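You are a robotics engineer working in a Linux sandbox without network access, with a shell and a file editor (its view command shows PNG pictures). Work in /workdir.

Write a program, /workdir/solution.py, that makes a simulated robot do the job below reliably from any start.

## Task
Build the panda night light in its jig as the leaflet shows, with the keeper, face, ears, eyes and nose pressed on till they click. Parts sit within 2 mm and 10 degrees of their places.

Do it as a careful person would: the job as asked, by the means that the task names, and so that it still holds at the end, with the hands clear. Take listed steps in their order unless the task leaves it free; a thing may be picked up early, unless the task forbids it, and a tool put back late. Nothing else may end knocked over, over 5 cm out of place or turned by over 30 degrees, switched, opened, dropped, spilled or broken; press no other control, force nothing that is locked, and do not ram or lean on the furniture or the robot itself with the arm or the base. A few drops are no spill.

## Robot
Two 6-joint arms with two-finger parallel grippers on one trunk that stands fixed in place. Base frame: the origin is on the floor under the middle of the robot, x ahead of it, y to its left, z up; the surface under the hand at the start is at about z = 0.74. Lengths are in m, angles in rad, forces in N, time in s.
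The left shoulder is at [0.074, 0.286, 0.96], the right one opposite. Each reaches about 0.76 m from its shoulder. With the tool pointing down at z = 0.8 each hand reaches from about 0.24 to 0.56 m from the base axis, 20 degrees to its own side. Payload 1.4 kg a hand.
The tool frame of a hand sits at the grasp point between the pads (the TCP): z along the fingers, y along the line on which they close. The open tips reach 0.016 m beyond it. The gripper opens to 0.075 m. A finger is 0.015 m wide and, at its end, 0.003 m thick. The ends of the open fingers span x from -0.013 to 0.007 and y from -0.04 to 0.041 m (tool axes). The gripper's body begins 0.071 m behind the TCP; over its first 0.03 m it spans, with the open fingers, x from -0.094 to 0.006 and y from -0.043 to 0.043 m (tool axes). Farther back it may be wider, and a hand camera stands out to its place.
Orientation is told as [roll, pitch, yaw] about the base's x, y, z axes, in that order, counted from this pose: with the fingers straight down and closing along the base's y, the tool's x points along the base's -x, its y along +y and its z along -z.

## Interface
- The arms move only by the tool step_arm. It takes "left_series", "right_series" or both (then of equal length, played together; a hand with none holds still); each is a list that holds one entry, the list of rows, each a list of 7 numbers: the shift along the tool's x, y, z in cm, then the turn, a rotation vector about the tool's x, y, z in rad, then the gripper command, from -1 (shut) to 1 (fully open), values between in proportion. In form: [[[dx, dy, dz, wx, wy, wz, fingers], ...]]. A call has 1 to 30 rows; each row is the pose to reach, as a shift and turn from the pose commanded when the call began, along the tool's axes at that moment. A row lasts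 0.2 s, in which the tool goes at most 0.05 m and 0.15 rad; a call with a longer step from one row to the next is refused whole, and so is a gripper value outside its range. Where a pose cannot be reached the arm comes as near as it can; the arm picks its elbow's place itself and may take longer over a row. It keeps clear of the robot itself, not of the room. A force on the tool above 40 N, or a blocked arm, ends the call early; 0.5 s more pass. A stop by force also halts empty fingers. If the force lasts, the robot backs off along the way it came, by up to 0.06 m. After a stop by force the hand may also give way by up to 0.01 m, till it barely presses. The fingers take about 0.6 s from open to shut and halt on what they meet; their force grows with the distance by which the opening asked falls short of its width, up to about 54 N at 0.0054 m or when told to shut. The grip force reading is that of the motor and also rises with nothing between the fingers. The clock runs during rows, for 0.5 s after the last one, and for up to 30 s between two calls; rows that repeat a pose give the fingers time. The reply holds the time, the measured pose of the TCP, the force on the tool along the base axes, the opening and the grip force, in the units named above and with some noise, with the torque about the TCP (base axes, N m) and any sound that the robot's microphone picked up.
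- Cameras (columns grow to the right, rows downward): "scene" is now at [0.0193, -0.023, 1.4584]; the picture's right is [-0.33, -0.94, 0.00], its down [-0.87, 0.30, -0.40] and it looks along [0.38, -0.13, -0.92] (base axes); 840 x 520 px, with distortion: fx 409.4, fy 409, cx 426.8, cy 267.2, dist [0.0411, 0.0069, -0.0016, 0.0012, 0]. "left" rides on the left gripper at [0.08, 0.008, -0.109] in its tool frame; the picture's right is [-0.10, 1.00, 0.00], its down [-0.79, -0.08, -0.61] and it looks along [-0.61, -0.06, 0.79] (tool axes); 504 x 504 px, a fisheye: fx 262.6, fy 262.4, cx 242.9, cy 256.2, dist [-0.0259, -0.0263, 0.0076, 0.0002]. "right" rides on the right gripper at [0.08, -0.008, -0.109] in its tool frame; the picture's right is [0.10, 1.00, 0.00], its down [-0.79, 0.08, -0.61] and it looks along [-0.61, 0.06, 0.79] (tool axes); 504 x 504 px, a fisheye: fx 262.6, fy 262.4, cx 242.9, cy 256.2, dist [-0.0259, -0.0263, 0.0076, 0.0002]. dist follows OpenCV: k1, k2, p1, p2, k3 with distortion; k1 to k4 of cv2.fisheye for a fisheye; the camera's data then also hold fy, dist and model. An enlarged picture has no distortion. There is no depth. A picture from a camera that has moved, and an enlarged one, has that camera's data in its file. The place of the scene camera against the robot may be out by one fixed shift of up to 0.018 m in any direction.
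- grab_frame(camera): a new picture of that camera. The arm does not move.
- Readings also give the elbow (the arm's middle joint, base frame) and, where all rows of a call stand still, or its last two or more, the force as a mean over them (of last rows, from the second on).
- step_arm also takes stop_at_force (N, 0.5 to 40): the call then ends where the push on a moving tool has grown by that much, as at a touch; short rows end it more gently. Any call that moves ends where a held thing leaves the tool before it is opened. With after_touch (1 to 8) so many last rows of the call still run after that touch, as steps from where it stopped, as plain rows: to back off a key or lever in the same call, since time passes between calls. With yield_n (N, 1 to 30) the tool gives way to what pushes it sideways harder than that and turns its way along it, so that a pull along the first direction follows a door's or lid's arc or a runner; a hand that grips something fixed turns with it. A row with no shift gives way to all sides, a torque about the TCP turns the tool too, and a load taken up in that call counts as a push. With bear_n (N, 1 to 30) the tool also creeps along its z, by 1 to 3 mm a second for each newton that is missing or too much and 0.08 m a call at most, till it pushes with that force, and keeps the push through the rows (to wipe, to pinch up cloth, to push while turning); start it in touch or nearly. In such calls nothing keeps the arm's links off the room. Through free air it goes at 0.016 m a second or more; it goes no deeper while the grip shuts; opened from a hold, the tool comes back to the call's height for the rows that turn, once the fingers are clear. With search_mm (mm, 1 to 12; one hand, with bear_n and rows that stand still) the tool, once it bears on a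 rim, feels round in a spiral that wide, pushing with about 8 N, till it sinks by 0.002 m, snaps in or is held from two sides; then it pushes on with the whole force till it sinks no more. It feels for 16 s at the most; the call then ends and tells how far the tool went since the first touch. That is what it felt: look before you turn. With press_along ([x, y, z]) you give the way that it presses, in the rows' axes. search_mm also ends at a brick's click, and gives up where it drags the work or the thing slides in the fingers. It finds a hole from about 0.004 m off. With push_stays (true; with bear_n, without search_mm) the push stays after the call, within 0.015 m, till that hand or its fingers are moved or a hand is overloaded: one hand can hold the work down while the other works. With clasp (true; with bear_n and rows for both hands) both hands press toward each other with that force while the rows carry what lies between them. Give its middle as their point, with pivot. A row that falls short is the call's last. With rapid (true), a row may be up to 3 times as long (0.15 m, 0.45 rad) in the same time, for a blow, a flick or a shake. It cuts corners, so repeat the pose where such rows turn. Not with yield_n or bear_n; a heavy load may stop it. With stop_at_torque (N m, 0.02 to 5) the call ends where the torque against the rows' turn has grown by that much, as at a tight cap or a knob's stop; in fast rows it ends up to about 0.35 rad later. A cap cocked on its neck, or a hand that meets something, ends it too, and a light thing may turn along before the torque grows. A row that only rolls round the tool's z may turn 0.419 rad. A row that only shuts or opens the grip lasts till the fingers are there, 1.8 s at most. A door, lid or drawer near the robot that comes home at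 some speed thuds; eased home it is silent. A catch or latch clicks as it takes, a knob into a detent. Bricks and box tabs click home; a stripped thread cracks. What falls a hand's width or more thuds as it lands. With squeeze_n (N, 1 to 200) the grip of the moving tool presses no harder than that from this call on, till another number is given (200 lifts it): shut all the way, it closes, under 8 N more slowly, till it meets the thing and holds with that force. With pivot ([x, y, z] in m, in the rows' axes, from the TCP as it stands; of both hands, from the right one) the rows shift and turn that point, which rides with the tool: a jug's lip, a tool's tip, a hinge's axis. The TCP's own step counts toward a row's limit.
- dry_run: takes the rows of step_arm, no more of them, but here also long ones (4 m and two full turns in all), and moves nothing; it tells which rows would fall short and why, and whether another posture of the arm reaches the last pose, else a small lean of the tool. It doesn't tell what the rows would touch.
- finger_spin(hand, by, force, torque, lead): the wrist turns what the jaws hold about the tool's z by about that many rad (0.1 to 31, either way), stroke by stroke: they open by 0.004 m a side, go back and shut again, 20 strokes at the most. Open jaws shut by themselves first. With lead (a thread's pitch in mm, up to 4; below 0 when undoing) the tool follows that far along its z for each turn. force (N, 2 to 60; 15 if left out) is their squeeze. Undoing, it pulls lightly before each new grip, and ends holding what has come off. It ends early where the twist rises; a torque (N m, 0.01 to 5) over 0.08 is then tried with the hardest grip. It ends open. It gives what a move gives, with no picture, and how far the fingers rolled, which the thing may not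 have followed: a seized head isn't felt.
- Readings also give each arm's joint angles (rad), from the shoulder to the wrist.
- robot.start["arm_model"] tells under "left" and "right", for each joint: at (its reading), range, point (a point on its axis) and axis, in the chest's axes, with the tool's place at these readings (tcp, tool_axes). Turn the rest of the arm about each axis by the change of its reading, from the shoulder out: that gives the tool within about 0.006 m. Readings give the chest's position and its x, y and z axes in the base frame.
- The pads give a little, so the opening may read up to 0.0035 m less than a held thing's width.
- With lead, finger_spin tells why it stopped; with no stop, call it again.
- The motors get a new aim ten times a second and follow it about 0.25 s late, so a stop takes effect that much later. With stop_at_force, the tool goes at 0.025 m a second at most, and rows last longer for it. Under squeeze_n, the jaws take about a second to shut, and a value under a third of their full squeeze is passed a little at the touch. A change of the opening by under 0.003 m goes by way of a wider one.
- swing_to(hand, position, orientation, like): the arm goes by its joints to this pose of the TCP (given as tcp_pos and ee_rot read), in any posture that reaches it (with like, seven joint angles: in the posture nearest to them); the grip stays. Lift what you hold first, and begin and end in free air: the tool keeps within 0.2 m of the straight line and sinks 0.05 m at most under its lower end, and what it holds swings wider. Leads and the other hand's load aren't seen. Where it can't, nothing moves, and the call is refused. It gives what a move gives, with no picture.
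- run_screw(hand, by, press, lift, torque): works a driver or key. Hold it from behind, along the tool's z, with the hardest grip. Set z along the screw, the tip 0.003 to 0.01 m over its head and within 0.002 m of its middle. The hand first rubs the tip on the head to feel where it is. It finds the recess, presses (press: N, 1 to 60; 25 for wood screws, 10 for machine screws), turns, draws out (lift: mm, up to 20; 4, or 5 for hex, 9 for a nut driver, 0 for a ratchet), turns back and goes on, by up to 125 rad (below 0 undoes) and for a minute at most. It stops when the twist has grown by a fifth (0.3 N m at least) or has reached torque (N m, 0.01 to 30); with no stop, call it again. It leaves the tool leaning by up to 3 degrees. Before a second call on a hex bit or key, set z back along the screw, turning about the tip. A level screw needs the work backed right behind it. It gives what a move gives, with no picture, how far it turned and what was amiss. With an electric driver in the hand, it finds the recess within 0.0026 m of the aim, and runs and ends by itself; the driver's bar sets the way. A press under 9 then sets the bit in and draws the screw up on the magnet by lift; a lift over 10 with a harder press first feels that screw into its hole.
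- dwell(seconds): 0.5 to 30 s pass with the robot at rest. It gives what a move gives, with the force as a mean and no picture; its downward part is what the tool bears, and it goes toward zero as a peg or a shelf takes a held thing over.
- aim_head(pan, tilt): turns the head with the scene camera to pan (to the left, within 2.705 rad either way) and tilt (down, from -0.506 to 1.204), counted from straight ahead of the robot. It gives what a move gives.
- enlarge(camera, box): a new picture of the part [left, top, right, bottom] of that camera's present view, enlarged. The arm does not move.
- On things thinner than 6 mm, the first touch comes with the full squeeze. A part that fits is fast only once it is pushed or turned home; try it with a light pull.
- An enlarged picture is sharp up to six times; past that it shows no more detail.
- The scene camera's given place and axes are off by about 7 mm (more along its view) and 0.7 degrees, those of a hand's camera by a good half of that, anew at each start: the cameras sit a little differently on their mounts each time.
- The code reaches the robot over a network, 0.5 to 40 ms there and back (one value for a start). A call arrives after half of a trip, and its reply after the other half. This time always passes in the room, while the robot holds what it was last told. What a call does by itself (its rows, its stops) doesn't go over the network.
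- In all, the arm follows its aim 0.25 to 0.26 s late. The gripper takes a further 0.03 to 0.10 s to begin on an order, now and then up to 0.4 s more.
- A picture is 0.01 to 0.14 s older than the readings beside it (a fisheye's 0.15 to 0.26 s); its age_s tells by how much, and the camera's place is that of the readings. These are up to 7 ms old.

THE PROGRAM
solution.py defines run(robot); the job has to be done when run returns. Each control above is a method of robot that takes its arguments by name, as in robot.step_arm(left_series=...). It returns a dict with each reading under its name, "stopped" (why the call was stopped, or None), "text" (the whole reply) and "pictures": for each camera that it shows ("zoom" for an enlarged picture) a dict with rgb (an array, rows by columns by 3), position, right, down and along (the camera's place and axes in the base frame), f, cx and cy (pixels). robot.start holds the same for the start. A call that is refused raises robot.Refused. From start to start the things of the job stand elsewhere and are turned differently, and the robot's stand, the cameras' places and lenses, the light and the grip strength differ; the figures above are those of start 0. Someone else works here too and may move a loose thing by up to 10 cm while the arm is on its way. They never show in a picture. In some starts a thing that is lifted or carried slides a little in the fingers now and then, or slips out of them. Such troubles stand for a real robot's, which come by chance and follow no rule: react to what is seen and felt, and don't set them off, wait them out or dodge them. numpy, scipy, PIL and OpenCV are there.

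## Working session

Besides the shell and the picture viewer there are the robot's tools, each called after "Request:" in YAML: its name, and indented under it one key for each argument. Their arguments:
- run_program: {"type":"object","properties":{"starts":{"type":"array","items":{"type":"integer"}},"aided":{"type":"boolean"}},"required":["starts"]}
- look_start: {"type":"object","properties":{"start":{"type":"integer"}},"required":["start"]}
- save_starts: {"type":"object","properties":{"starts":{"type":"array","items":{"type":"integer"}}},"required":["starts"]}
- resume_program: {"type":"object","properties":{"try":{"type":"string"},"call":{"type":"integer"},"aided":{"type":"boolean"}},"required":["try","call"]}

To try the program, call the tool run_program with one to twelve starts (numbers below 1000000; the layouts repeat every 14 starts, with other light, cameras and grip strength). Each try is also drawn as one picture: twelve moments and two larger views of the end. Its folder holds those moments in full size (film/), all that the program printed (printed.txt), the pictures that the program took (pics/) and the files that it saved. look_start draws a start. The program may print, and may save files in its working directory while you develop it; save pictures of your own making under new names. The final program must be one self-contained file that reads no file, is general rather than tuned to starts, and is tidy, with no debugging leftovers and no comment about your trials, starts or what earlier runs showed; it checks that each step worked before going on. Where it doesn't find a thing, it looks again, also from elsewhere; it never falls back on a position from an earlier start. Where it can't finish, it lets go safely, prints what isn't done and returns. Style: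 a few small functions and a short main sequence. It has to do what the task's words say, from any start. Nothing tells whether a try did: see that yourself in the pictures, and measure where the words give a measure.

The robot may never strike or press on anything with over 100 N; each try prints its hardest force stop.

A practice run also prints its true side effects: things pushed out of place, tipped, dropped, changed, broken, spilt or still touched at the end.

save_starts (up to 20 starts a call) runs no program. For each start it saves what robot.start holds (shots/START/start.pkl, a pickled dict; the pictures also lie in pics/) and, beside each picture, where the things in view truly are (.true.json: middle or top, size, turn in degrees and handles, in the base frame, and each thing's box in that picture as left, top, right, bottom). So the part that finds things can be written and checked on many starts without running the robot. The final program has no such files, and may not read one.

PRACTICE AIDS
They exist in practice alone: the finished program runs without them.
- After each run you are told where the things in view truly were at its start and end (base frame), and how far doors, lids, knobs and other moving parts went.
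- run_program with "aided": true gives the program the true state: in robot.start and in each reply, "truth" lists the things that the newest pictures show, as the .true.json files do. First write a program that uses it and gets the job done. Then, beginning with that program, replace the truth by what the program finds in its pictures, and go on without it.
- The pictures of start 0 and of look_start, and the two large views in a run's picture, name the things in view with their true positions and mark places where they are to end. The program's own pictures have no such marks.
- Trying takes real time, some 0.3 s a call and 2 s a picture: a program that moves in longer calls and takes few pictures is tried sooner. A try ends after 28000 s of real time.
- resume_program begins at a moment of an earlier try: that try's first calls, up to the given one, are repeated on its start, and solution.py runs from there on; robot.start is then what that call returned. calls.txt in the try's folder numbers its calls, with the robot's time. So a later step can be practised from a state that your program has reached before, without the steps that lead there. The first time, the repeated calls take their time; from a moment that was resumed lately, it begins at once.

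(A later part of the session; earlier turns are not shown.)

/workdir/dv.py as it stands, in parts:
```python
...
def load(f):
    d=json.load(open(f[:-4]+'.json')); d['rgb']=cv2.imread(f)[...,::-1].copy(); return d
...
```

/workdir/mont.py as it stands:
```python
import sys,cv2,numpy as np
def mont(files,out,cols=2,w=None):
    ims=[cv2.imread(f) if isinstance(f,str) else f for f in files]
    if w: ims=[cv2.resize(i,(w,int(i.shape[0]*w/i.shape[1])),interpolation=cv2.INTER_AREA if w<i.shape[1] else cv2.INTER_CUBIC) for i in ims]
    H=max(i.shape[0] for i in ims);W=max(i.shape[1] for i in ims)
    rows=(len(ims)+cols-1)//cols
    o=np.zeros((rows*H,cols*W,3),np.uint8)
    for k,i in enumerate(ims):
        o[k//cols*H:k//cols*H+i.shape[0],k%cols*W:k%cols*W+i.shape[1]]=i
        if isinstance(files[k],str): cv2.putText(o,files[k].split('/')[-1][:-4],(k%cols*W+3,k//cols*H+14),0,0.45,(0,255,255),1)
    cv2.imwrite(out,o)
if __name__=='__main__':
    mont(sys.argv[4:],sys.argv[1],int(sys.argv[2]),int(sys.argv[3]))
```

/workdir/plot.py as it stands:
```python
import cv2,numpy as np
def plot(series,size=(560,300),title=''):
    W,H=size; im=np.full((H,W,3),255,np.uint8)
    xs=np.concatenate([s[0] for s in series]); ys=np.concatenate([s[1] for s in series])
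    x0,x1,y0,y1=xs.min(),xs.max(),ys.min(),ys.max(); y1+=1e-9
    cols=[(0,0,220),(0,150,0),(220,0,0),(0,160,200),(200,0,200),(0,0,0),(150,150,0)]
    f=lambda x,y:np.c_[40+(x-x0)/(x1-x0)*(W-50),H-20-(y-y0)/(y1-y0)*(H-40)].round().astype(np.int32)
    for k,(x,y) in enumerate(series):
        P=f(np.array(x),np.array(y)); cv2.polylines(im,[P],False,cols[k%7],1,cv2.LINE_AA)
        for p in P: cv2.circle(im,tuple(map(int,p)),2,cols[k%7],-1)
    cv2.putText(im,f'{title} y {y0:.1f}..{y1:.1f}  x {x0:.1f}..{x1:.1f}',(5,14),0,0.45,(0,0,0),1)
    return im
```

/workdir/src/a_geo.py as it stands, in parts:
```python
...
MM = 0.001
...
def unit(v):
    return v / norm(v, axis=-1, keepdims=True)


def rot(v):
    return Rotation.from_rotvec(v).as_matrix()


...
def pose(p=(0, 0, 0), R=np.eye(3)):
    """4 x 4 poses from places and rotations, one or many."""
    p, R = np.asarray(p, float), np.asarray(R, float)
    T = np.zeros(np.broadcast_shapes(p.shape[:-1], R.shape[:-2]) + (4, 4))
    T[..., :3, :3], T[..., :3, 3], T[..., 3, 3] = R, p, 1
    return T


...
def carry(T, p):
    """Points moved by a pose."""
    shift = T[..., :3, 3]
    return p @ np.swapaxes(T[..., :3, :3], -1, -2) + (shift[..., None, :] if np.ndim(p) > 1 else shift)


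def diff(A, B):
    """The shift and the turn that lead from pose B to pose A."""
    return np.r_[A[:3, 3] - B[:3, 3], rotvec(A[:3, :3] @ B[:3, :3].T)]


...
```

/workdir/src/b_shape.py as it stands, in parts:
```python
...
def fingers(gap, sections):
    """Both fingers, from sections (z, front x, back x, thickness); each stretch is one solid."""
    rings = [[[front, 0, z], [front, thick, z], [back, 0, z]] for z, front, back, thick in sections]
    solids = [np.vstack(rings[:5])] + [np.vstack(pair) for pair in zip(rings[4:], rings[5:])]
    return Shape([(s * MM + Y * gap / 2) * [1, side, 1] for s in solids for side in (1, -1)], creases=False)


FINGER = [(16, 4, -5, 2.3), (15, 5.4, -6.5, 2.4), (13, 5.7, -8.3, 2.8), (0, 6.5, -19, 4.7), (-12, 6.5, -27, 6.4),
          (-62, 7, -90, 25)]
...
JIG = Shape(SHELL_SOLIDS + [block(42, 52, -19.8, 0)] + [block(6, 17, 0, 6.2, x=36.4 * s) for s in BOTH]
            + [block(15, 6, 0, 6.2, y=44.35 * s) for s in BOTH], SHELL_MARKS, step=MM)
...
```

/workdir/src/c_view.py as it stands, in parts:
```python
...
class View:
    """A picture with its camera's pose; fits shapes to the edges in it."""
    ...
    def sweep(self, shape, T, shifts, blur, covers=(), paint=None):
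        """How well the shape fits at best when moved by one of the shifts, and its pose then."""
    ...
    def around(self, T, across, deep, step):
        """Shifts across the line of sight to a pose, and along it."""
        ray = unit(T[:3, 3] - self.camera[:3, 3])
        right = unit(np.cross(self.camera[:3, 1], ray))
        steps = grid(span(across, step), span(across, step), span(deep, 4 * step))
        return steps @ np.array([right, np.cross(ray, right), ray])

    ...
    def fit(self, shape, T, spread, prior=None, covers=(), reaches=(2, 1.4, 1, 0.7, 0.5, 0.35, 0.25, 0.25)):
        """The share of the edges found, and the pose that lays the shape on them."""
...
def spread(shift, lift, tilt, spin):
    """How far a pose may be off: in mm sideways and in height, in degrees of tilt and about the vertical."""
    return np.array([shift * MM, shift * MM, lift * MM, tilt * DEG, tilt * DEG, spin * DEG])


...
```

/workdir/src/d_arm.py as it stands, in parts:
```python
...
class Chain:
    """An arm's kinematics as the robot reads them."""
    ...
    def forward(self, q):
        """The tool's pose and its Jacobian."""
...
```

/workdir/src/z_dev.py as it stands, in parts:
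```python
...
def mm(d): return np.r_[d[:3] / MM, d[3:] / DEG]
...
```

Request:
run_program:
  starts: [1,2,3,4,5,6,7,8,10,13]
  aided: true

```text
start 1: the program ran to its end; ended at 436 s after 161 calls; force stops 0; side effects: none; picture: runs/026_start1/film.png
truly, at the start (base frame, m): green circuit board middle [0.365, 0.125, 0.766], turned -90.0 degrees; flat mains blade middle [0.445, 0.129, 0.766], turned -90.0 degrees; flat mains blade middle [0.445, 0.091, 0.766], turned -90.0 degrees; orange pin keeper middle [0.516, 0.048, 0.748], turned 101.0 degrees; white panda face middle [0.461, -0.187, 0.76], turned 165.0 degrees; black panda ear middle [0.312, -0.189, 0.761], turned -39.0 degrees; black panda ear middle [0.379, -0.14, 0.763], turned -80.0 degrees; panda eye middle [0.48, 0.134, 0.759], turned -35.0 degrees; panda eye middle [0.51, -0.053, 0.747], turned 32.0 degrees; pink panda nose middle [0.277, 0.01, 0.747], turned -59.0 degrees; round white bulb middle [0.357, 0.295, 0.791], turned -90.0 degrees; night light back shell middle [0.441, -0.005, 0.783], turned -90.0 degrees; night light work board middle [0.4, -0.005, 0.759], turned -90.0 degrees; pink outlet face middle [0.39, -0.315, 0.758], turned -90.0 degrees; pink outlet face middle [0.327, -0.38, 0.758], turned -90.0 degrees; enamel lamp shade middle [0.475, 0.315, 0.763], turned -90.0 degrees
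truly, at the end (base frame, m): green circuit board middle [0.365, 0.125, 0.766], turned -90.0 degrees; flat mains blade middle [0.445, 0.129, 0.766], turned -90.0 degrees; orange pin keeper middle [0.516, 0.048, 0.748], turned 101.0 degrees; white panda face middle [0.461, -0.187, 0.76], turned 165.0 degrees; black panda ear middle [0.312, -0.189, 0.761], turned -39.0 degrees; black panda ear middle [0.379, -0.14, 0.763], turned -80.0 degrees; panda eye middle [0.48, 0.134, 0.759], turned -35.0 degrees; panda eye middle [0.51, -0.053, 0.747], turned 32.0 degrees; pink panda nose middle [0.277, 0.01, 0.747], turned -59.0 degrees; night light back shell middle [0.441, -0.005, 0.783], turned -90.0 degrees; night light work board middle [0.4, -0.005, 0.759], turned -90.0 degrees; enamel lamp shade middle [0.475, 0.315, 0.763], turned -90.0 degrees; round white bulb middle [0.357, 0.295, 0.791], turned -90.0 degrees; night light leaflet middle [0.689, 0.003, 0.873], turned -91.0 degrees; pink outlet face middle [0.327, -0.38, 0.758], turned -90.0 degrees; black shade ring middle [0.36, 0.395, 0.758], turned -90.0 degrees

start 2: the program ran to its end; ended at 448 s after 164 calls; force stops 0; side effects: none; picture: runs/026_start2/film.png
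truly, at the start (base frame, m): green circuit board middle [0.365, 0.025, 0.766], turned -90.0 degrees; flat mains blade middle [0.445, 0.029, 0.766], turned -90.0 degrees; orange pin keeper middle [0.29, -0.027, 0.752], turned 53.0 degrees; white panda face middle [0.307, -0.288, 0.76], turned 103.0 degrees; black panda ear middle [0.41, -0.284, 0.761], turned 95.0 degrees; black panda ear middle [0.405, -0.184, 0.761], turned -81.0 degrees; panda eye middle [0.45, -0.346, 0.748], turned 1.0 degrees; panda eye middle [0.281, -0.098, 0.747], turned 172.0 degrees; night light back shell middle [0.441, -0.105, 0.783], turned -90.0 degrees; round white bulb middle [0.357, 0.195, 0.791], turned -90.0 degrees; night light work board middle [0.4, -0.105, 0.759], turned -90.0 degrees; pink outlet face middle [0.39, -0.415, 0.758], turned -90.0 degrees; pink outlet face middle [0.327, -0.48, 0.758], turned -90.0 degrees; brass contact strip middle [0.45, -0.45, 0.761], turned -90.0 degrees; pink outlet face middle [0.39, -0.48, 0.758], turned -90.0 degrees; brass contact strip middle [0.49, -0.45, 0.761], turned -90.0 degrees
truly, at the end (base frame, m): green circuit board middle [0.365, 0.025, 0.766], turned -90.0 degrees; flat mains blade middle [0.445, 0.029, 0.766], turned -90.0 degrees; flat mains blade middle [0.445, -0.009, 0.766], turned -86.0 degrees; orange pin keeper middle [0.29, -0.027, 0.752], turned 53.0 degrees; white panda face middle [0.307, -0.288, 0.76], turned 103.0 degrees; black panda ear middle [0.41, -0.284, 0.761], turned 95.0 degrees; black panda ear middle [0.405, -0.184, 0.761], turned -81.0 degrees; panda eye middle [0.45, -0.346, 0.748], turned 1.0 degrees; panda eye middle [0.281, -0.098, 0.747], turned 172.0 degrees; pink panda nose middle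 [0.515, -0.262, 0.747], turned -56.0 degrees; night light back shell middle [0.441, -0.105, 0.783], turned -90.0 degrees; night light work board middle [0.4, -0.105, 0.759], turned -90.0 degrees; round white bulb middle [0.357, 0.195, 0.791], turned -90.0 degrees; enamel lamp shade middle [0.475, 0.215, 0.763], turned -90.0 degrees; night light leaflet middle [0.667, -0.106, 0.873], turned -91.0 degrees; black shade ring middle [0.36, 0.295, 0.758], turned -90.0 degrees

start 3: the program ran to its end; ended at 457 s after 164 calls; force stops 0; side effects: none; picture: runs/026_start3/film.png
truly, at the start (base frame, m): green circuit board middle [0.315, 0.125, 0.766], turned -90.0 degrees; flat mains blade middle [0.395, 0.129, 0.766], turned -90.0 degrees; flat mains blade middle [0.395, 0.091, 0.766], turned -90.0 degrees; orange pin keeper middle [0.226, 0.173, 0.748], turned 114.0 degrees; white panda face middle [0.25, -0.187, 0.759], turned -107.0 degrees; black panda ear middle [0.323, -0.004, 0.761], turned 155.0 degrees; black panda ear middle [0.353, -0.104, 0.761], turned -63.0 degrees; panda eye middle [0.436, -0.063, 0.759], turned 82.0 degrees; panda eye middle [0.478, 0.058, 0.747], turned 148.0 degrees; pink panda nose middle [0.42, 0.139, 0.759], turned 89.0 degrees; round white bulb middle [0.307, 0.295, 0.791], turned -90.0 degrees; night light back shell middle [0.391, -0.005, 0.783], turned -90.0 degrees; pink outlet face middle [0.34, -0.315, 0.758], turned -90.0 degrees; night light work board middle [0.35, -0.005, 0.759], turned -90.0 degrees; enamel lamp shade middle [0.425, 0.315, 0.763], turned -90.0 degrees; brass contact strip middle [0.4, -0.35, 0.761], turned -90.0 degrees
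truly, at the end (base frame, m): green circuit board middle [0.315, 0.125, 0.766], turned -90.0 degrees; flat mains blade middle [0.395, 0.091, 0.766], turned -90.0 degrees; orange pin keeper middle [0.226, 0.173, 0.748], turned 114.0 degrees; white panda face middle [0.25, -0.187, 0.759], turned -107.0 degrees; black panda ear middle [0.323, -0.004, 0.761], turned 155.0 degrees; black panda ear middle [0.353, -0.104, 0.761], turned -63.0 degrees; panda eye middle [0.436, -0.063, 0.759], turned 82.0 degrees; panda eye middle [0.478, 0.058, 0.747], turned 148.0 degrees; pink panda nose middle [0.42, 0.139, 0.759], turned 89.0 degrees; round white bulb middle [0.307, 0.295, 0.791], turned -90.0 degrees; night light work board middle [0.35, -0.005, 0.759], turned -90.0 degrees; night light back shell middle [0.391, -0.005, 0.783], turned -90.0 degrees; enamel lamp shade middle [0.425, 0.315, 0.763], turned -90.0 degrees; black shade ring middle [0.31, 0.395, 0.758], turned -90.0 degrees; pink outlet face middle [0.277, -0.38, 0.758], turned -90.0 degrees; pink outlet face middle [0.34, -0.38, 0.758], turned -90.0 degrees

start 4: the program ran to its end; ended at 329 s after 129 calls; force stops 0; side effects: none; picture: runs/026_start4/film.png
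truly, at the start (base frame, m): green circuit board middle [0.415, 0.125, 0.766], turned -90.0 degrees; orange pin keeper middle [0.517, 0.167, 0.758], turned -152.0 degrees; white panda face middle [0.538, -0.161, 0.76], turned -168.0 degrees; black panda ear middle [0.329, 0.025, 0.748], turned -112.0 degrees; black panda ear middle [0.392, 0.065, 0.761], turned 174.0 degrees; panda eye middle [0.496, -0.223, 0.758], turned -179.0 degrees; panda eye middle [0.59, -0.075, 0.746], turned -49.0 degrees; pink panda nose middle [0.572, -0.01, 0.747], turned 136.0 degrees; black shade ring middle [0.41, 0.395, 0.758], turned -90.0 degrees; round white bulb middle [0.407, 0.295, 0.791], turned -90.0 degrees; shaded lamp work board middle [0.475, 0.51, 0.757], turned -90.0 degrees; night light back shell middle [0.491, -0.005, 0.783], turned -90.0 degrees; night light work board middle [0.45, -0.005, 0.759], turned -90.0 degrees; pink outlet face middle [0.44, -0.315, 0.758], turned -90.0 degrees; lamp plinth middle [0.525, 0.51, 0.769], turned -90.0 degrees; pink outlet face middle [0.377, -0.38, 0.758], turned -90.0 degrees
truly, at the end (base frame, m): green circuit board middle [0.415, 0.125, 0.766], turned -90.0 degrees; flat mains blade middle [0.495, 0.129, 0.766], turned -90.0 degrees; flat mains blade middle [0.495, 0.091, 0.766], turned -90.0 degrees; orange pin keeper middle [0.517, 0.167, 0.758], turned -152.0 degrees; white panda face middle [0.538, -0.161, 0.76], turned -168.0 degrees; black panda ear middle [0.329, 0.025, 0.748], turned -112.0 degrees; black panda ear middle [0.392, 0.065, 0.761], turned 174.0 degrees; panda eye middle [0.496, -0.223, 0.758], turned -179.0 degrees; panda eye middle [0.59, -0.075, 0.746], turned -49.0 degrees; pink panda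 nose middle [0.572, -0.01, 0.747], turned 136.0 degrees; brass contact strip middle [0.5, -0.35, 0.761], turned -90.0 degrees; brass contact strip middle [0.54, -0.35, 0.761], turned -90.0 degrees; pink outlet face middle [0.44, -0.315, 0.758], turned -90.0 degrees; pink outlet face middle [0.44, -0.38, 0.758], turned -90.0 degrees; pink outlet face middle [0.377, -0.38, 0.758], turned -90.0 degrees; lower block shell middle [0.5, -0.555, 0.765], turned -90.0 degrees

start 5: the program ran to its end; ended at 412 s after 159 calls; force stops 0; side effects: none; picture: runs/026_start5/film.png
truly, at the start (base frame, m): green circuit board middle [0.365, 0.075, 0.766], turned -90.0 degrees; flat mains blade middle [0.445, 0.041, 0.766], turned -90.0 degrees; orange pin keeper middle [0.287, 0.139, 0.746], turned 95.0 degrees; white panda face middle [0.451, -0.164, 0.76], turned -105.0 degrees; black panda ear middle [0.273, -0.201, 0.748], turned 39.0 degrees; black panda ear middle [0.391, 0.139, 0.761], turned -179.0 degrees; panda eye middle [0.372, 0.023, 0.759], turned 180.0 degrees; panda eye middle [0.32, -0.204, 0.759], turned 38.0 degrees; pink panda nose middle [0.308, -0.248, 0.759], turned -148.0 degrees; night light back shell middle [0.441, -0.055, 0.783], turned -90.0 degrees; night light work board middle [0.4, -0.055, 0.759], turned -90.0 degrees; round white bulb middle [0.357, 0.245, 0.791], turned -90.0 degrees; pink outlet face middle [0.39, -0.365, 0.758], turned -90.0 degrees; pink outlet face middle [0.327, -0.43, 0.758], turned -90.0 degrees; black shade ring middle [0.36, 0.345, 0.758], turned -90.0 degrees; enamel lamp shade middle [0.475, 0.265, 0.763], turned -90.0 degrees
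truly, at the end (base frame, m): green circuit board middle [0.365, 0.075, 0.766], turned -90.0 degrees; orange pin keeper middle [0.287, 0.139, 0.746], turned 95.0 degrees; white panda face middle [0.451, -0.164, 0.76], turned -105.0 degrees; black panda ear middle [0.273, -0.201, 0.748], turned 39.0 degrees; black panda ear middle [0.391, 0.139, 0.761], turned -179.0 degrees; panda eye middle [0.372, 0.023, 0.759], turned 180.0 degrees; panda eye middle [0.32, -0.204, 0.759], turned 38.0 degrees; pink panda nose middle [0.308, -0.248, 0.759], turned -148.0 degrees; round white bulb middle [0.357, 0.245, 0.791], turned -90.0 degrees; enamel lamp shade middle [0.475, 0.265, 0.763], turned -90.0 degrees; night light back shell middle [0.441, -0.055, 0.783], turned -90.0 degrees; night light work board middle [0.4, -0.055, 0.759], turned -90.0 degrees; black shade ring middle [0.36, 0.345, 0.758], turned -90.0 degrees; pink outlet face middle [0.327, -0.43, 0.758], turned -90.0 degrees; pink outlet face middle [0.39, -0.43, 0.758], turned -90.0 degrees; pink outlet face middle [0.39, -0.365, 0.758], turned -90.0 degrees

start 6: the program ran to its end; ended at 342 s after 135 calls; force stops 0; side effects: block driver was pushed out of place; block board was pushed out of place; picture: runs/026_start6/film.png
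truly, at the start (base frame, m): green circuit board middle [0.365, 0.125, 0.766], turned -90.0 degrees; flat mains blade middle [0.445, 0.129, 0.766], turned -90.0 degrees; flat mains blade middle [0.445, 0.091, 0.766], turned -90.0 degrees; orange pin keeper middle [0.513, 0.041, 0.746], turned -99.0 degrees; white panda face middle [0.5, -0.157, 0.759], turned -108.0 degrees; black panda ear middle [0.353, -0.008, 0.761], turned 174.0 degrees; black panda ear middle [0.323, -0.274, 0.748], turned 97.0 degrees; panda eye middle [0.308, 0.063, 0.759], turned -157.0 degrees; panda eye middle [0.52, -0.078, 0.747], turned -24.0 degrees; pink panda nose middle [0.28, -0.166, 0.747], turned -61.0 degrees; black shade ring middle [0.36, 0.395, 0.758], turned -90.0 degrees; round white bulb middle [0.357, 0.295, 0.791], turned -90.0 degrees; pink outlet face middle [0.39, -0.315, 0.758], turned -90.0 degrees; pink outlet face middle [0.327, -0.38, 0.758], turned -90.0 degrees; pink outlet face middle [0.39, -0.38, 0.758], turned -90.0 degrees; shaded lamp work board middle [0.425, 0.51, 0.757], turned -90.0 degrees
truly, at the end (base frame, m): green circuit board middle [0.365, 0.125, 0.766], turned -90.0 degrees; flat mains blade middle [0.445, 0.129, 0.766], turned -90.0 degrees; flat mains blade middle [0.445, 0.091, 0.766], turned -90.0 degrees; orange pin keeper middle [0.513, 0.041, 0.746], turned -99.0 degrees; white panda face middle [0.5, -0.157, 0.759], turned -108.0 degrees; black panda ear middle [0.378, 0.059, 0.76], turned 159.0 degrees; black panda ear middle [0.323, -0.274, 0.748], turned 97.0 degrees; panda eye middle [0.308, 0.063, 0.759], turned -157.0 degrees; panda eye middle [0.52, -0.078, 0.747], turned -24.0 degrees; pink panda nose middle [0.28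, -0.166, 0.747], turned -61.0 degrees; brass contact strip middle [0.437, -0.383, 0.761], turned -99.0 degrees; brass contact strip middle [0.476, -0.391, 0.761], turned -99.0 degrees; pink outlet face middle [0.373, -0.403, 0.758], turned -100.0 degrees; pink outlet face middle [0.384, -0.339, 0.758], turned -99.0 degrees; pink outlet face middle [0.311, -0.392, 0.758], turned -99.0 degrees; lower block shell middle [0.404, -0.585, 0.765], turned -99.0 degrees

start 7: the program ran to its end; ended at 353 s after 145 calls; force stops 0; side effects: none; picture: runs/026_start7/film.png
truly, at the start (base frame, m): green circuit board middle [0.365, 0.025, 0.766], turned -90.0 degrees; flat mains blade middle [0.445, 0.029, 0.766], turned -90.0 degrees; flat mains blade middle [0.445, -0.009, 0.766], turned -90.0 degrees; orange pin keeper middle [0.337, -0.048, 0.758], turned 179.0 degrees; white panda face middle [0.472, -0.282, 0.76], turned 36.0 degrees; black panda ear middle [0.35, -0.108, 0.761], turned -26.0 degrees; black panda ear middle [0.278, -0.236, 0.748], turned -43.0 degrees; panda eye middle [0.292, 0.008, 0.747], turned 135.0 degrees; panda eye middle [0.383, -0.379, 0.746], turned 123.0 degrees; pink panda nose middle [0.317, -0.31, 0.759], turned -60.0 degrees; black shade ring middle [0.36, 0.295, 0.758], turned -90.0 degrees; shaded lamp work board middle [0.425, 0.41, 0.757], turned -90.0 degrees; round white bulb middle [0.357, 0.195, 0.791], turned -90.0 degrees; lamp plinth middle [0.475, 0.41, 0.769], turned -90.0 degrees; pink outlet face middle [0.39, -0.415, 0.758], turned -90.0 degrees; pink outlet face middle [0.327, -0.48, 0.758], turned -90.0 degrees
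truly, at the end (base frame, m): green circuit board middle [0.365, 0.025, 0.766], turned -90.0 degrees; flat mains blade middle [0.445, 0.029, 0.766], turned -90.0 degrees; flat mains blade middle [0.445, -0.009, 0.766], turned -90.0 degrees; orange pin keeper middle [0.337, -0.048, 0.758], turned 179.0 degrees; white panda face middle [0.472, -0.282, 0.76], turned 36.0 degrees; black panda ear middle [0.35, -0.108, 0.761], turned -26.0 degrees; black panda ear middle [0.278, -0.236, 0.748], turned -43.0 degrees; panda eye middle [0.292, 0.008, 0.747], turned 135.0 degrees; panda eye middle [0.383, -0.379, 0.746], turned 123.0 degrees; pink panda nose middle [0.317, -0.31, 0.759], turned -60.0 degrees; pink outlet face middle [0.39, -0.48, 0.758], turned -90.0 degrees; brass contact strip middle [0.45, -0.45, 0.761], turned -90.0 degrees; pink outlet face middle [0.39, -0.415, 0.758], turned -90.0 degrees; brass contact strip middle [0.49, -0.45, 0.761], turned -90.0 degrees; pink outlet face middle [0.327, -0.48, 0.758], turned -90.0 degrees; lower block shell middle [0.45, -0.655, 0.765], turned -90.0 degrees

start 8: the program ran to its end; ended at 359 s after 143 calls; force stops 0; side effects: none; picture: runs/026_start8/film.png
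truly, at the start (base frame, m): green circuit board middle [0.315, 0.075, 0.766], turned -90.0 degrees; flat mains blade middle [0.395, 0.079, 0.766], turned -90.0 degrees; flat mains blade middle [0.395, 0.041, 0.766], turned -90.0 degrees; orange pin keeper middle [0.471, 0.157, 0.746], turned 12.0 degrees; white panda face middle [0.292, -0.022, 0.76], turned -143.0 degrees; black panda ear middle [0.239, -0.272, 0.748], turned -32.0 degrees; black panda ear middle [0.417, -0.174, 0.761], turned -66.0 degrees; panda eye middle [0.368, -0.237, 0.759], turned -60.0 degrees; panda eye middle [0.463, -0.06, 0.747], turned -104.0 degrees; pink panda nose middle [0.416, 0.139, 0.759], turned -49.0 degrees; black shade ring middle [0.31, 0.345, 0.758], turned -90.0 degrees; night light back shell middle [0.391, -0.055, 0.783], turned -90.0 degrees; shaded lamp work board middle [0.375, 0.46, 0.757], turned -90.0 degrees; night light work board middle [0.35, -0.055, 0.759], turned -90.0 degrees; lamp plinth middle [0.425, 0.46, 0.769], turned -90.0 degrees; round white bulb middle [0.307, 0.245, 0.791], turned -90.0 degrees
truly, at the end (base frame, m): green circuit board middle [0.315, 0.075, 0.766], turned -90.0 degrees; flat mains blade middle [0.395, 0.079, 0.766], turned -90.0 degrees; flat mains blade middle [0.395, 0.041, 0.766], turned -90.0 degrees; orange pin keeper middle [0.471, 0.157, 0.746], turned 12.0 degrees; white panda face middle [0.292, -0.022, 0.76], turned -143.0 degrees; black panda ear middle [0.239, -0.272, 0.748], turned -32.0 degrees; black panda ear middle [0.417, -0.174, 0.761], turned -66.0 degrees; panda eye middle [0.368, -0.237, 0.759], turned -60.0 degrees; panda eye middle [0.463, -0.06, 0.747], turned -104.0 degrees; pink panda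 nose middle [0.416, 0.139, 0.759], turned -49.0 degrees; brass contact strip middle [0.444, -0.401, 0.761], turned -86.0 degrees; brass contact strip middle [0.404, -0.404, 0.761], turned -86.0 degrees; pink outlet face middle [0.343, -0.373, 0.758], turned -86.0 degrees; pink outlet face middle [0.347, -0.438, 0.758], turned -86.0 degrees; pink outlet face middle [0.284, -0.442, 0.758], turned -86.0 degrees; lower block shell middle [0.417, -0.608, 0.765], turned -86.0 degrees

start 10: the program ran to its end; ended at 398 s after 146 calls; force stops 0; side effects: none; picture: runs/026_start10/film.png
truly, at the start (base frame, m): green circuit board middle [0.365, 0.125, 0.766], turned -90.0 degrees; orange pin keeper middle [0.491, -0.096, 0.758], turned 74.0 degrees; white panda face middle [0.328, 0.021, 0.76], turned 18.0 degrees; black panda ear middle [0.421, -0.185, 0.761], turned 12.0 degrees; black panda ear middle [0.352, -0.165, 0.76], turned 163.0 degrees; panda eye middle [0.499, 0.037, 0.758], turned -88.0 degrees; panda eye middle [0.279, -0.128, 0.747], turned -140.0 degrees; round white bulb middle [0.357, 0.295, 0.791], turned -90.0 degrees; night light back shell middle [0.441, -0.005, 0.783], turned -90.0 degrees; night light work board middle [0.4, -0.005, 0.759], turned -90.0 degrees; pink outlet face middle [0.39, -0.315, 0.758], turned -90.0 degrees; pink outlet face middle [0.327, -0.38, 0.758], turned -90.0 degrees; enamel lamp shade middle [0.475, 0.315, 0.763], turned -90.0 degrees; pink outlet face middle [0.39, -0.38, 0.758], turned -90.0 degrees; brass contact strip middle [0.45, -0.35, 0.761], turned -90.0 degrees; black shade ring middle [0.36, 0.395, 0.758], turned -90.0 degrees
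truly, at the end (base frame, m): green circuit board middle [0.365, 0.125, 0.766], turned -90.0 degrees; flat mains blade middle [0.445, 0.129, 0.766], turned -90.0 degrees; flat mains blade middle [0.445, 0.091, 0.766], turned -90.0 degrees; orange pin keeper middle [0.491, -0.096, 0.758], turned 74.0 degrees; white panda face middle [0.328, 0.021, 0.76], turned 18.0 degrees; black panda ear middle [0.421, -0.185, 0.761], turned 12.0 degrees; black panda ear middle [0.352, -0.165, 0.76], turned 163.0 degrees; panda eye middle [0.499, 0.037, 0.758], turned -88.0 degrees; panda eye middle [0.279, -0.128, 0.747], turned -140.0 degrees; night light back shell middle [0.441, -0.005, 0.783], turned -90.0 degrees; night light work board middle [0.4, -0.005, 0.759], turned -90.0 degrees; night light leaflet middle [0.67, 0.003, 0.873], turned -87.0 degrees; round white bulb middle [0.357, 0.295, 0.791], turned -90.0 degrees; enamel lamp shade middle [0.475, 0.315, 0.763], turned -90.0 degrees; pink outlet face middle [0.327, -0.38, 0.758], turned -90.0 degrees; pink outlet face middle [0.39, -0.38, 0.758], turned -90.0 degrees

start 13: the program ran to its end; ended at 377 s after 143 calls; force stops 0; side effects: none; picture: runs/026_start13/film.png
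truly, at the start (base frame, m): green circuit board middle [0.465, 0.125, 0.766], turned -90.0 degrees; orange pin keeper middle [0.662, 0.13, 0.746], turned -66.0 degrees; white panda face middle [0.558, -0.093, 0.76], turned -165.0 degrees; black panda ear middle [0.557, -0.266, 0.748], turned 151.0 degrees; black panda ear middle [0.405, 0.019, 0.761], turned -131.0 degrees; panda eye middle [0.625, 0.029, 0.747], turned 78.0 degrees; panda eye middle [0.492, -0.273, 0.746], turned 180.0 degrees; pink panda nose middle [0.38, -0.024, 0.747], turned 50.0 degrees; black shade ring middle [0.46, 0.395, 0.758], turned -90.0 degrees; round white bulb middle [0.457, 0.295, 0.791], turned -90.0 degrees; pink outlet face middle [0.49, -0.315, 0.758], turned -90.0 degrees; night light work board middle [0.5, -0.005, 0.759], turned -90.0 degrees; pink outlet face middle [0.427, -0.38, 0.758], turned -90.0 degrees; night light back shell middle [0.541, -0.005, 0.783], turned -90.0 degrees; shaded lamp work board middle [0.525, 0.51, 0.757], turned -90.0 degrees; pink outlet face middle [0.49, -0.38, 0.758], turned -90.0 degrees
truly, at the end (base frame, m): green circuit board middle [0.465, 0.125, 0.766], turned -90.0 degrees; orange pin keeper middle [0.662, 0.13, 0.746], turned -66.0 degrees; white panda face middle [0.558, -0.093, 0.76], turned -165.0 degrees; black panda ear middle [0.557, -0.266, 0.748], turned 151.0 degrees; black panda ear middle [0.405, 0.019, 0.761], turned -131.0 degrees; panda eye middle [0.625, 0.029, 0.747], turned 78.0 degrees; panda eye middle [0.492, -0.273, 0.746], turned 180.0 degrees; pink panda nose middle [0.38, -0.024, 0.747], turned 50.0 degrees; night light back shell middle [0.541, -0.005, 0.783], turned -90.0 degrees; night light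 leaflet middle [0.794, 0.009, 0.873], turned -92.0 degrees; enamel lamp shade middle [0.575, 0.315, 0.763], turned -90.0 degrees; night light work board middle [0.5, -0.005, 0.759], turned -90.0 degrees; round white bulb middle [0.457, 0.295, 0.791], turned -90.0 degrees; black shade ring middle [0.46, 0.395, 0.758], turned -90.0 degrees; pink outlet face middle [0.427, -0.38, 0.758], turned -90.0 degrees; lamp plinth middle [0.575, 0.51, 0.769], turned -90.0 degrees
```

```bash
cd /workdir; cat runs/026_start6/log.txt | tail -22; tail -8 runs/026_start8/log.txt; ls runs/026_start6/film
```

```text
cal left 0.64 [-1.14 -0.81  1.59 -0.    0.31 -0.15]
[ 22.68  -3.    12.68 -17.31  37.07  -3.51  -0.22 -12.28   6.57   1.07   0.47   0.05  -1.33   4.5   -0.91] (np.float64(-373.24021918505167), np.float64(1.34137518380603), 100, 440, 0, np.float64(97.26875237632915), np.float64(0.01490138603180306))
fingers 0.672239659145887 [-0.4  -0.58  2.11]
cal right 0.71 [-1.62 11.54 -6.14 -0.21  2.65  1.4 ]
cal right 0.6 [ 1.93 -0.29  1.93  0.01 -0.55 -0.14]
cal right 0.58 [ 1.86 -0.65  0.78  0.18 -0.17 -0.48]
cal right 0.65 [-2.39 -0.02 -0.04  0.5   0.19  0.36]
cal right 0.66 [ 1.25 -1.49  0.2  -0.09  0.21 -0.13]
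[-15.87  -5.95   4.72 -39.18  19.73   0.43 -17.2   -6.15   3.68   1.57  -0.28   0.15   0.39   4.17   0.48] (np.float64(-376.9438676137376), np.float64(9.248954951053028), 100, 440, 0, np.float64(96.98870113208658), np.float64(0.01490138603180306))
left 2986 162.5
right 3287 226.5
   text 244.2 stopped in row 4 (right hand): the arm was blocked (hand on something outside); the commanded pose is now the measured one
T the right arm met something
T no way to look there
T no way to look there
T no way to look there
T no way to look there
T no way to look there
T no way to look there
T no way to look there
T no way to look there
end 342.3
left 2635 151.7
right 3790 232.2
T no way to look there
T no way to look there
T no way to look there
T no way to look there
T no way to look there
end 359.3
00_0s.png
01_24s.png
02_42s.png
03_64s.png
04_83s.png
05_102s.png
06_142s.png
07_168s.png
08_205s.png
09_250s.png
10_299s.png
11_342s.png
```

View /workdir/runs/026_start6/film.png

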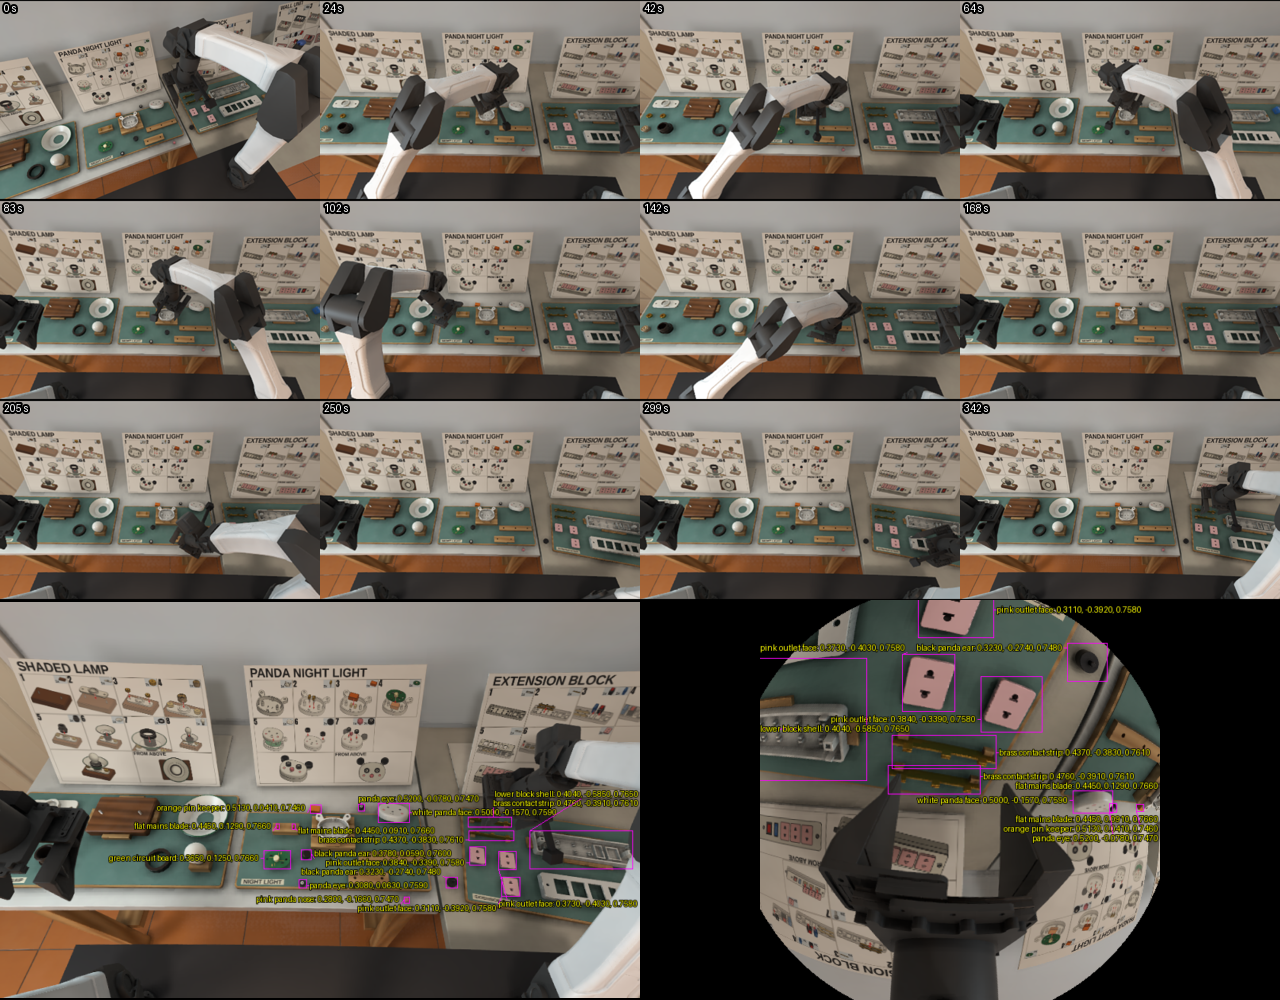

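```bash
cd /workdir; cat > c1.py <<'EOF'
from dv import *
import multiprocessing as mp
def work(s):
    D=pickle.load(open(f'runs/026_start{s}/data.pkl','rb')); jig=D['jig']; out=[]; count={}
    for c in D['cal']:
        if abs(c['radius']-0.058)<1e-6: continue
        A=D['arms'][c['side']]; start=dict(D['start'],arm_model=D['arm_model']); ch=Chain(start,c['side']); e=A['error']
        tool=pose(e[6:9]) @ ch.forward(c['q'] + e[:6])[0] @ pose(e[9:12], rot(e[12:]))
        view=View(c['picture'],tool@A['mount'],[(fingers(c['gap'],FINGER),tool)])
        T = view.sweep(JIG, jig, view.around(jig, 16 * MM, 10 * MM, 1.5 * MM), 2.5 * MM)[1]
        share, T = view.fit(JIG, T, spread(20, 20, 5, 5), reaches=(4, 3, 2, 2, 1.4, 1, 0.7, 0.5, 0.35, 0.25,0.25))
        out.append(dict(side=c['side'],q=c['q'],aim=c['aim'],share=share,cam=jig@inv(T)@view.camera,off=mm(diff(T,jig))))
    return s,dict(views=out,jig=jig,arms=D['arms'],start=dict(D['start'],arm_model=D['arm_model']))
if __name__=='__main__':
    R=dict(mp.Pool(2).map(work,[1,2,3,4,5,6,7,8,10,13])); pickle.dump(R,open('cal.pkl','wb'))
    for v in R[8]['views']: print(v['side'][0],round(v['share'],2),v['q'],v['off'].round(1),round(norm(v['cam'][:3,3]-R[8]['jig'][:3,3]),2))
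EOF
time python3 c1.py
```

```text
l 0.7 [ 0.74  0.62  1.47  0.73  1.37 -0.53] [ 0.3  0.3 -0.7  0.   0.1  0.1] 0.22
l 0.64 [0.95 0.85 1.1  1.19 2.02 1.54] [-0.9 -0.1  0.8  0.1  0.2 -0. ] 0.22
l 0.62 [ 0.68  0.68  1.56  0.78  1.05 -1.73] [ 0.1 -0.4  0.6  0.3 -0.  -0.3] 0.18
l 0.61 [0.76 0.47 1.94 0.18 1.58 0.71] [-0.1 -1.3  0.8 -0.3 -0.3  0.1] 0.19
l 0.67 [0.75 0.91 1.03 1.28 1.64 1.87] [ 0.3  1.6 -0.2 -0.   0.3  0.3] 0.2
r 0.71 [0.76 0.64 1.42 1.07 1.95 1.53] [-0.1  0.3 -0.6  0.3 -0.   0.1] 0.21
r 0.64 [ 0.54  0.57  1.55  1.    1.16 -1.55] [ 1.3 -0.9  0.4 -0.2  0.1  0. ] 0.21
r 0.71 [ 0.63  0.39  1.95  0.39  1.47 -0.16] [-0.7  0.8  0.2 -0.3 -0.1 -0.1] 0.19
r 0.72 [ 0.91  0.78  1.37  1.21  1.76 -1.9 ] [-1.6  0.3  0.6  0.1  0.5  0.5] 0.2
r 0.65 [0.85 0.31 2.15 0.19 2.   0.71] [ 1.1 -0.7 -0.1  0.2 -0.1 -0.5] 0.19
l 0.6 [ 0.34  0.58  1.72  0.51  1.   -0.77] [-2.7  0.9 -2.3 -0.2 -0.  -0.1] 0.29
l 0.64 [ 0.34  0.91  1.1   1.32  0.88 -1.71] [-2.7  0.7 -0.9 -0.1  0.  -0. ] 0.3
l 0.71 [0.44 1.15 0.71 1.41 1.07 0.54] [-1.5 -0.9 -0.1 -0.1  0.6 -0. ] 0.22
l 0.86 [0.56 0.67 1.72 0.75 1.26 1.95] [-4.1 -1.1  0.1  0.  -0.   0. ] 0.17
l 0.68 [0.73 0.88 1.23 1.23 1.84 0.88] [-3.  -0.7 -4.8  0.3  0.2 -0.6] 0.2
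l 0.68 [ 0.74  0.22  2.35  0.14  1.14 -1.06] [-0.8 -3.6  0.7 -0.1 -0.8 -0.2] 0.24
l 0.73 [0.77 0.19 2.46 0.19 1.48 1.91] [ 1.8 -6.5  6.3 -1.2 -1.2 -0. ] 0.26
l 0.67 [0.88 0.5  1.93 0.3  2.23 0.67] [ 1.4 -2.8  0.7 -0.8 -1.   0. ] 0.19
l 0.78 [ 1.    1.1   0.7   1.38  1.65 -1.52] [ 1.8 -4.2  0.1 -0.1  0.  -0.4] 0.21
l 0.68 [ 1.09  0.74  1.52  0.78  1.9  -1.  ] [ 1.2 -3.8  2.2 -0.4 -0.8  0.4] 0.2
l 0.64 [1.1  0.67 1.52 0.72 1.87 1.87] [ 0.  -2.7 -1.2 -0.5  0.   0.1] 0.28
l 0.68 [1.12 1.1  0.74 1.12 1.97 1.87] [ 1.6 -2.4  1.4  0.  -0.5 -0.3] 0.3
r 0.72 [-0.06  0.33  2.22  0.61  1.12  0.49] [-1.8  0.6 -3.1 -0.6  0.4  0.1] 0.28
r 0.75 [ 0.19  1.01  1.04  1.31  1.19 -0.06] [-2.7 -0.   0.  -0.5  0.5  0.4] 0.24
r 0.68 [ 0.21 -0.06  2.53  0.4   0.96 -1.7 ] [-0.3  1.1 -2.4 -0.1  0.1  0.4] 0.29
r 0.76 [ 0.44  0.64  1.68  1.06  0.75 -1.67] [-2.9 -0.2 -1.4 -0.1  0.9  0.3] 0.16
r 0.72 [0.55 0.56 1.75 0.43 1.51 1.88] [-0.2  3.  -0.5  0.2 -0.4  0. ] 0.21
r 0.61 [ 0.57  0.51  2.09 -0.3   1.25  0.05] [-1.8  0.7 -1.4 -1.2 -0.3 -1.1] 0.09
r 0.68 [ 0.78 -0.23  2.64  0.34  1.77  1.47] [ 1.9  2.5 -0.2  0.4 -0.2  0. ] 0.29
r 0.64 [ 0.86  1.05  0.84  1.19  1.53 -2.01] [-0.9  2.8 -0.   0.5  0.4  0.4] 0.24
r 0.7 [0.91 0.27 2.18 0.31 2.18 1.45] [ 0.9  3.6  0.   0.6 -0.3 -0.2] 0.2
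r 0.72 [ 0.98  0.36  2.19  0.34  1.92 -1.19] [ 3.3  5.8  1.4  1.2 -0.8  0.3] 0.21
r 0.67 [0.99 1.05 0.83 1.11 2.13 1.9 ] [-1.5  4.2 -0.7  0.4 -0.6  0.1] 0.29
r 0.83 [ 1.13  0.78  1.4   0.99  1.91 -0.18] [-0.1  3.2  0.3  0.4 -0.1  0.4] 0.23
real	1m12.029s
user	1m58.992s
sys	0m1.744s
```

```bash
cd /workdir; cat > c2.py <<'EOF'
from dv import *
from scipy.optimize import least_squares
R=pickle.load(open('cal.pkl','rb'))
def frames(ch,q):
    T, pts, axes, Ts = np.eye(4), [], [], []
    for point, axis, Rm in zip(ch.point, ch.axis, rot(ch.axis * (q - ch.at)[:, None])):
        pts.append(carry(T, point)); axes.append(T[:3, :3] @ axis); T = T @ pose(point - Rm @ point, Rm); Ts.append(T)
    return np.array(pts),np.array(axes),T@ch.tool
def grav(ch,q):
    pts,axes,T=frames(ch,q)
    m=[(1,(pts[1]+pts[2])/2,1.4),(2,(pts[2]+pts[3])/2,1.0),(3,pts[4],0.5),(5,carry(T,np.array([-.04,0,-.12])),0.9)]
    return np.array([sum(np.cross(c-pts[j],-Z*9.8*w)@axes[j] for k,c,w in m if k>=j) for j in range(6)])
G={'base':([0.015]*3+[0.04]*3+[.012]*3+[.002]*3+[.007]*3),'tilt':[.01]*2,'sag':[.01]*5,'scale':[.01]*6,'lash':[.005]*6,'glash':[.005]*5,'len':[.003]*2, 'sin':[.01]*12,'ax':[.005]*12}
def build(ch,v,A,terms,x):
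    e=x[:15]; k=15; dq=e[:6].copy(); B=pose(e[6:9]); ch2=ch
    for t in terms:
        p=x[k:k+len(G[t])]; k+=len(G[t])
        if t=='tilt': B=pose(e[6:9]+[0,0,.96])@pose(R=rot(np.r_[p,0]))@pose([0,0,-.96])
        if t=='sag': dq[1:]+=p*v['g'][1:]/[5,3,1,.5,.3]
        if t=='scale': dq+=p*(v['q']-[.7,.6,1.5,.8,1.5,0])
        if t=='lash': dq+=p*np.tanh((v['aim']-v['q'])/0.003)
        if t=='glash': dq[1:]+=p*np.tanh(v['g'][1:]/0.05)
        if t=='sin': dq+=p[:6]*np.sin(v['q'])+p[6:]*np.cos(v['q'])
        if t=='ax':
            import copy; ch2=copy.copy(ch2); a=ch.axis; u=unit(np.cross(a,[.3,.5,.4])); ch2.axis=unit(a+u*p[:6,None]+np.cross(a,u)*p[6:,None])
    return B@ch2.forward(v['q']+dq)[0]@pose(e[9:12],rot(e[12:]))@A['mount']
def resid(ch,v,A,terms,x,jig):
    return diff(build(ch,v,A,terms,x)@inv(v['cam'])@jig,jig)
def evaluate(terms,show=False):
    out=[];loo=[];P=[]
    for s,D in R.items():
        for side in ('left','right'):
            ch=Chain(D['start'],side); A=D['arms'][side]; jig=D['jig']
            V=[v for v in D['views'] if v['side']==side and v['share']>0.55]
            for v in V: v['g']=grav(ch,v['q'])
            sig=np.array(sum([G[t] for t in ['base',*terms]],[])); x=np.zeros(len(sig)); x[:15]=A['error']
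            W=1/spread(.7,.7,.2,.2)
            f=lambda x: np.concatenate([resid(ch,v,A,terms,x,jig)*W for v in V])
            for it in range(2):
                r=f(x); J=np.array([(f(x+d)-r)*1e6 for d in np.eye(len(x))*1e-6]).T
                Ci=J.T@J+np.diag(1/sig**2); dx=np.linalg.solve(Ci,-J.T@r-x/sig**2); x=x+dx
            r=f(x); out.append(r.reshape(-1,6)/W); P.append(x)
            for i in range(len(V)):
                Ji=J[6*i:6*i+6]; H=Ji@np.linalg.solve(Ci,Ji.T); d=np.linalg.solve(np.eye(6)-H,r[6*i:6*i+6])/W
                tcp=(V[i]['cam']@inv(A['mount']))[:3,3]
                loo.append(np.r_[d,d[:3]+np.cross(d[3:],tcp-jig[:3,3])])
    o=np.vstack(out); l=np.array(loo)
    print(terms,'fit',mm(o.std(0)),'loo',mm(l.std(0)[:6]),'tcp',l.std(0)[6:]/MM)
    if show: P=np.array(P)[:,15:]*1e3; print('  mean',P.mean(0),'\n  std',P.std(0))
if __name__=='__main__':
    evaluate([])
    for t in ['tilt','sag','scale','lash','glash','sin','ax']: evaluate([t],True)
EOF
time python3 c2.py
```

```text
[] fit [1.39 1.53 1.36 0.42 0.41 0.24] loo [1.79 1.89 1.73 0.47 0.47 0.26] tcp [1.63 1.68 1.76]
['tilt'] fit [1.21 1.37 1.13 0.36 0.39 0.22] loo [1.58 1.71 1.55 0.42 0.46 0.24] tcp [1.46 1.5  1.36]
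  mean [  1.48 -10.44] 
  std [9.14 5.31]
['sag'] fit [1.22 1.45 1.3  0.38 0.33 0.24] loo [1.74 1.9  1.81 0.47 0.44 0.26] tcp [1.54 1.68 1.82]
  mean [-1.04 -4.32 10.96 -0.86  3.57] 
  std [ 4.87 10.8   4.9   5.24  3.86]
['scale'] fit [1.26 1.44 1.29 0.39 0.34 0.23] loo [1.81 1.9  1.79 0.47 0.44 0.27] tcp [1.56 1.68 1.83]
  mean [-2.19  2.97  1.66 -8.33  0.14 -0.91] 
  std [2.44 6.38 6.79 4.71 4.1  0.67]
['lash'] fit [1.23 1.15 1.31 0.37 0.35 0.2 ] loo [1.81 1.66 1.9  0.44 0.44 0.23] tcp [1.63 1.5  1.94]
  mean [-2.94  0.79  1.1  -2.73 -0.92 -2.14] 
  std [0.65 1.86 1.8  2.09 1.44 0.93]
['glash'] fit [1.3  1.51 1.35 0.41 0.39 0.23] loo [1.83 1.93 1.73 0.47 0.48 0.26] tcp [1.64 1.7  1.77]
  mean [-0.13  1.67  2.6  -0.74  2.77] 
  std [0.96 1.06 2.93 1.42 3.34]
['sin'] fit [1.14 1.29 1.24 0.37 0.32 0.21] loo [1.82 1.86 1.9  0.47 0.45 0.27] tcp [1.59 1.65 1.85]
  mean [ 6.92  1.98 -6.73 -4.52  1.15 -1.63 12.7   1.25  1.06  9.18 -0.09 -1.77] 
  std [ 6.58  6.86  8.15 11.24  5.03  1.08  7.85  6.24  5.16 14.51  4.31  1.72]
['ax'] fit [1.18 1.24 1.05 0.34 0.38 0.22] loo [1.7  1.73 1.53 0.42 0.46 0.27] tcp [1.55 1.52 1.34]
  mean [ 6.73  1.62  1.03  0.96  1.31  1.57 -4.92  1.97  1.19  0.04 -3.61  0.46] 
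  std [5.28 3.98 1.92 2.28 5.37 2.51 7.64 8.22 3.99 2.67 3.48 1.58]
real	0m40.218s
user	0m40.080s
sys	0m0.072s
```

```bash
cd /workdir; cat > c3.py <<'EOF'
from c2 import *
import multiprocessing as mp
def w(t): evaluate(t,True)
G['tilt']=[.015]*2
mp.Pool(2).map(w,[['tilt','lash'],['tilt','lash','sag'],['tilt','lash','sag','glash'],['tilt','lash','sag','ax'],['tilt','lash','sag','scale'],['tilt','lash','sag','sin']],1)
EOF
time python3 c3.py
```

```text
['tilt', 'lash', 'sag'] fit [0.92 0.95 0.96 0.3  0.29 0.18] loo [1.52 1.51 1.63 0.42 0.42 0.21] tcp [1.36 1.34 1.47]
  mean [  0.57 -13.    -2.73   0.38   0.48  -2.21  -1.49  -1.79   0.1   -5.41   9.09   3.63   1.31] 
  std [7.27 6.79 0.62 1.18 1.4  1.73 1.02 0.66 5.39 8.09 5.18 5.82 2.48]
['tilt', 'lash', 'sag', 'ax'] fit [0.86 0.83 0.89 0.28 0.28 0.16] loo [1.6  1.52 1.63 0.41 0.43 0.22] tcp [1.42 1.35 1.46]
  mean [ -0.19 -10.96  -2.61   0.32   0.4   -2.22  -1.67  -1.77  -0.37  -5.54   8.74   2.64   1.25   0.06  -0.86   0.01   0.39   1.53   0.75   0.92   0.42   0.43   0.73  -2.14  -0.05] 
  std [8.63 6.54 0.58 1.11 1.61 1.53 1.35 0.67 5.58 8.31 5.36 6.26 2.03 2.06 2.17 1.43 1.78 3.31 2.01 3.18 2.33 1.57 2.83 3.35 1.51]
['tilt', 'lash', 'sag', 'sin'] fit [0.83 0.87 0.85 0.28 0.27 0.17] loo [1.62 1.57 1.7  0.42 0.43 0.23] tcp [1.42 1.39 1.49]
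  mean [  0.32 -13.11  -2.74  -0.01   0.4   -2.12  -1.25  -1.99   0.89  -0.91   5.45  -0.28   0.48   0.6    2.43  -5.29  -2.67  -1.43   0.12   2.2    2.96  -0.37   0.63   3.83  -0.29] 
  std [ 7.49  7.81  0.54  1.34  1.39  1.35  1.02  1.28  4.62  6.35  4.43  4.91  1.67  4.6   4.35  8.64 11.47  4.7   1.52  3.79  4.93  3.76  9.46  3.65  1.67]
['tilt', 'lash'] fit [1.07 1.02 1.05 0.32 0.34 0.18] loo [1.59 1.49 1.61 0.4  0.43 0.21] tcp [1.46 1.32 1.49]
  mean [  1.6  -10.69  -2.74   0.73   0.85  -3.12  -1.23  -1.91] 
  std [8.18 5.47 0.63 1.4  1.46 1.98 1.12 0.81]
['tilt', 'lash', 'sag', 'glash'] fit [0.92 0.93 0.95 0.3  0.28 0.17] loo [1.61 1.53 1.64 0.42 0.43 0.21] tcp [1.42 1.35 1.48]
  mean [  0.36 -13.01  -2.73   0.37   0.46  -2.14  -1.42  -1.68  -0.04  -5.75   8.     3.83   0.74   1.13   1.4    1.03  -0.09   1.08] 
  std [7.2  6.91 0.6  1.15 1.39 1.69 1.06 0.66 5.58 7.92 5.58 5.73 1.37 1.39 1.1  1.38 2.1  2.02]
['tilt', 'lash', 'sag', 'scale'] fit [0.89 0.91 0.93 0.3  0.28 0.17] loo [1.57 1.54 1.65 0.42 0.42 0.22] tcp [1.39 1.36 1.51]
  mean [  0.64 -13.27  -2.76   0.35   0.41  -2.18  -1.35  -1.75   1.28  -4.23   7.51  -0.76   0.59  -1.31   1.57   2.21  -0.77  -4.05  -0.08] 
  std [7.36 7.46 0.64 1.14 1.45 1.75 1.03 1.29 6.03 6.67 4.78 5.21 1.76 2.72 6.28 5.06 7.04 3.21 0.88]
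real	0m30.372s
user	0m51.807s
sys	0m0.119s
```

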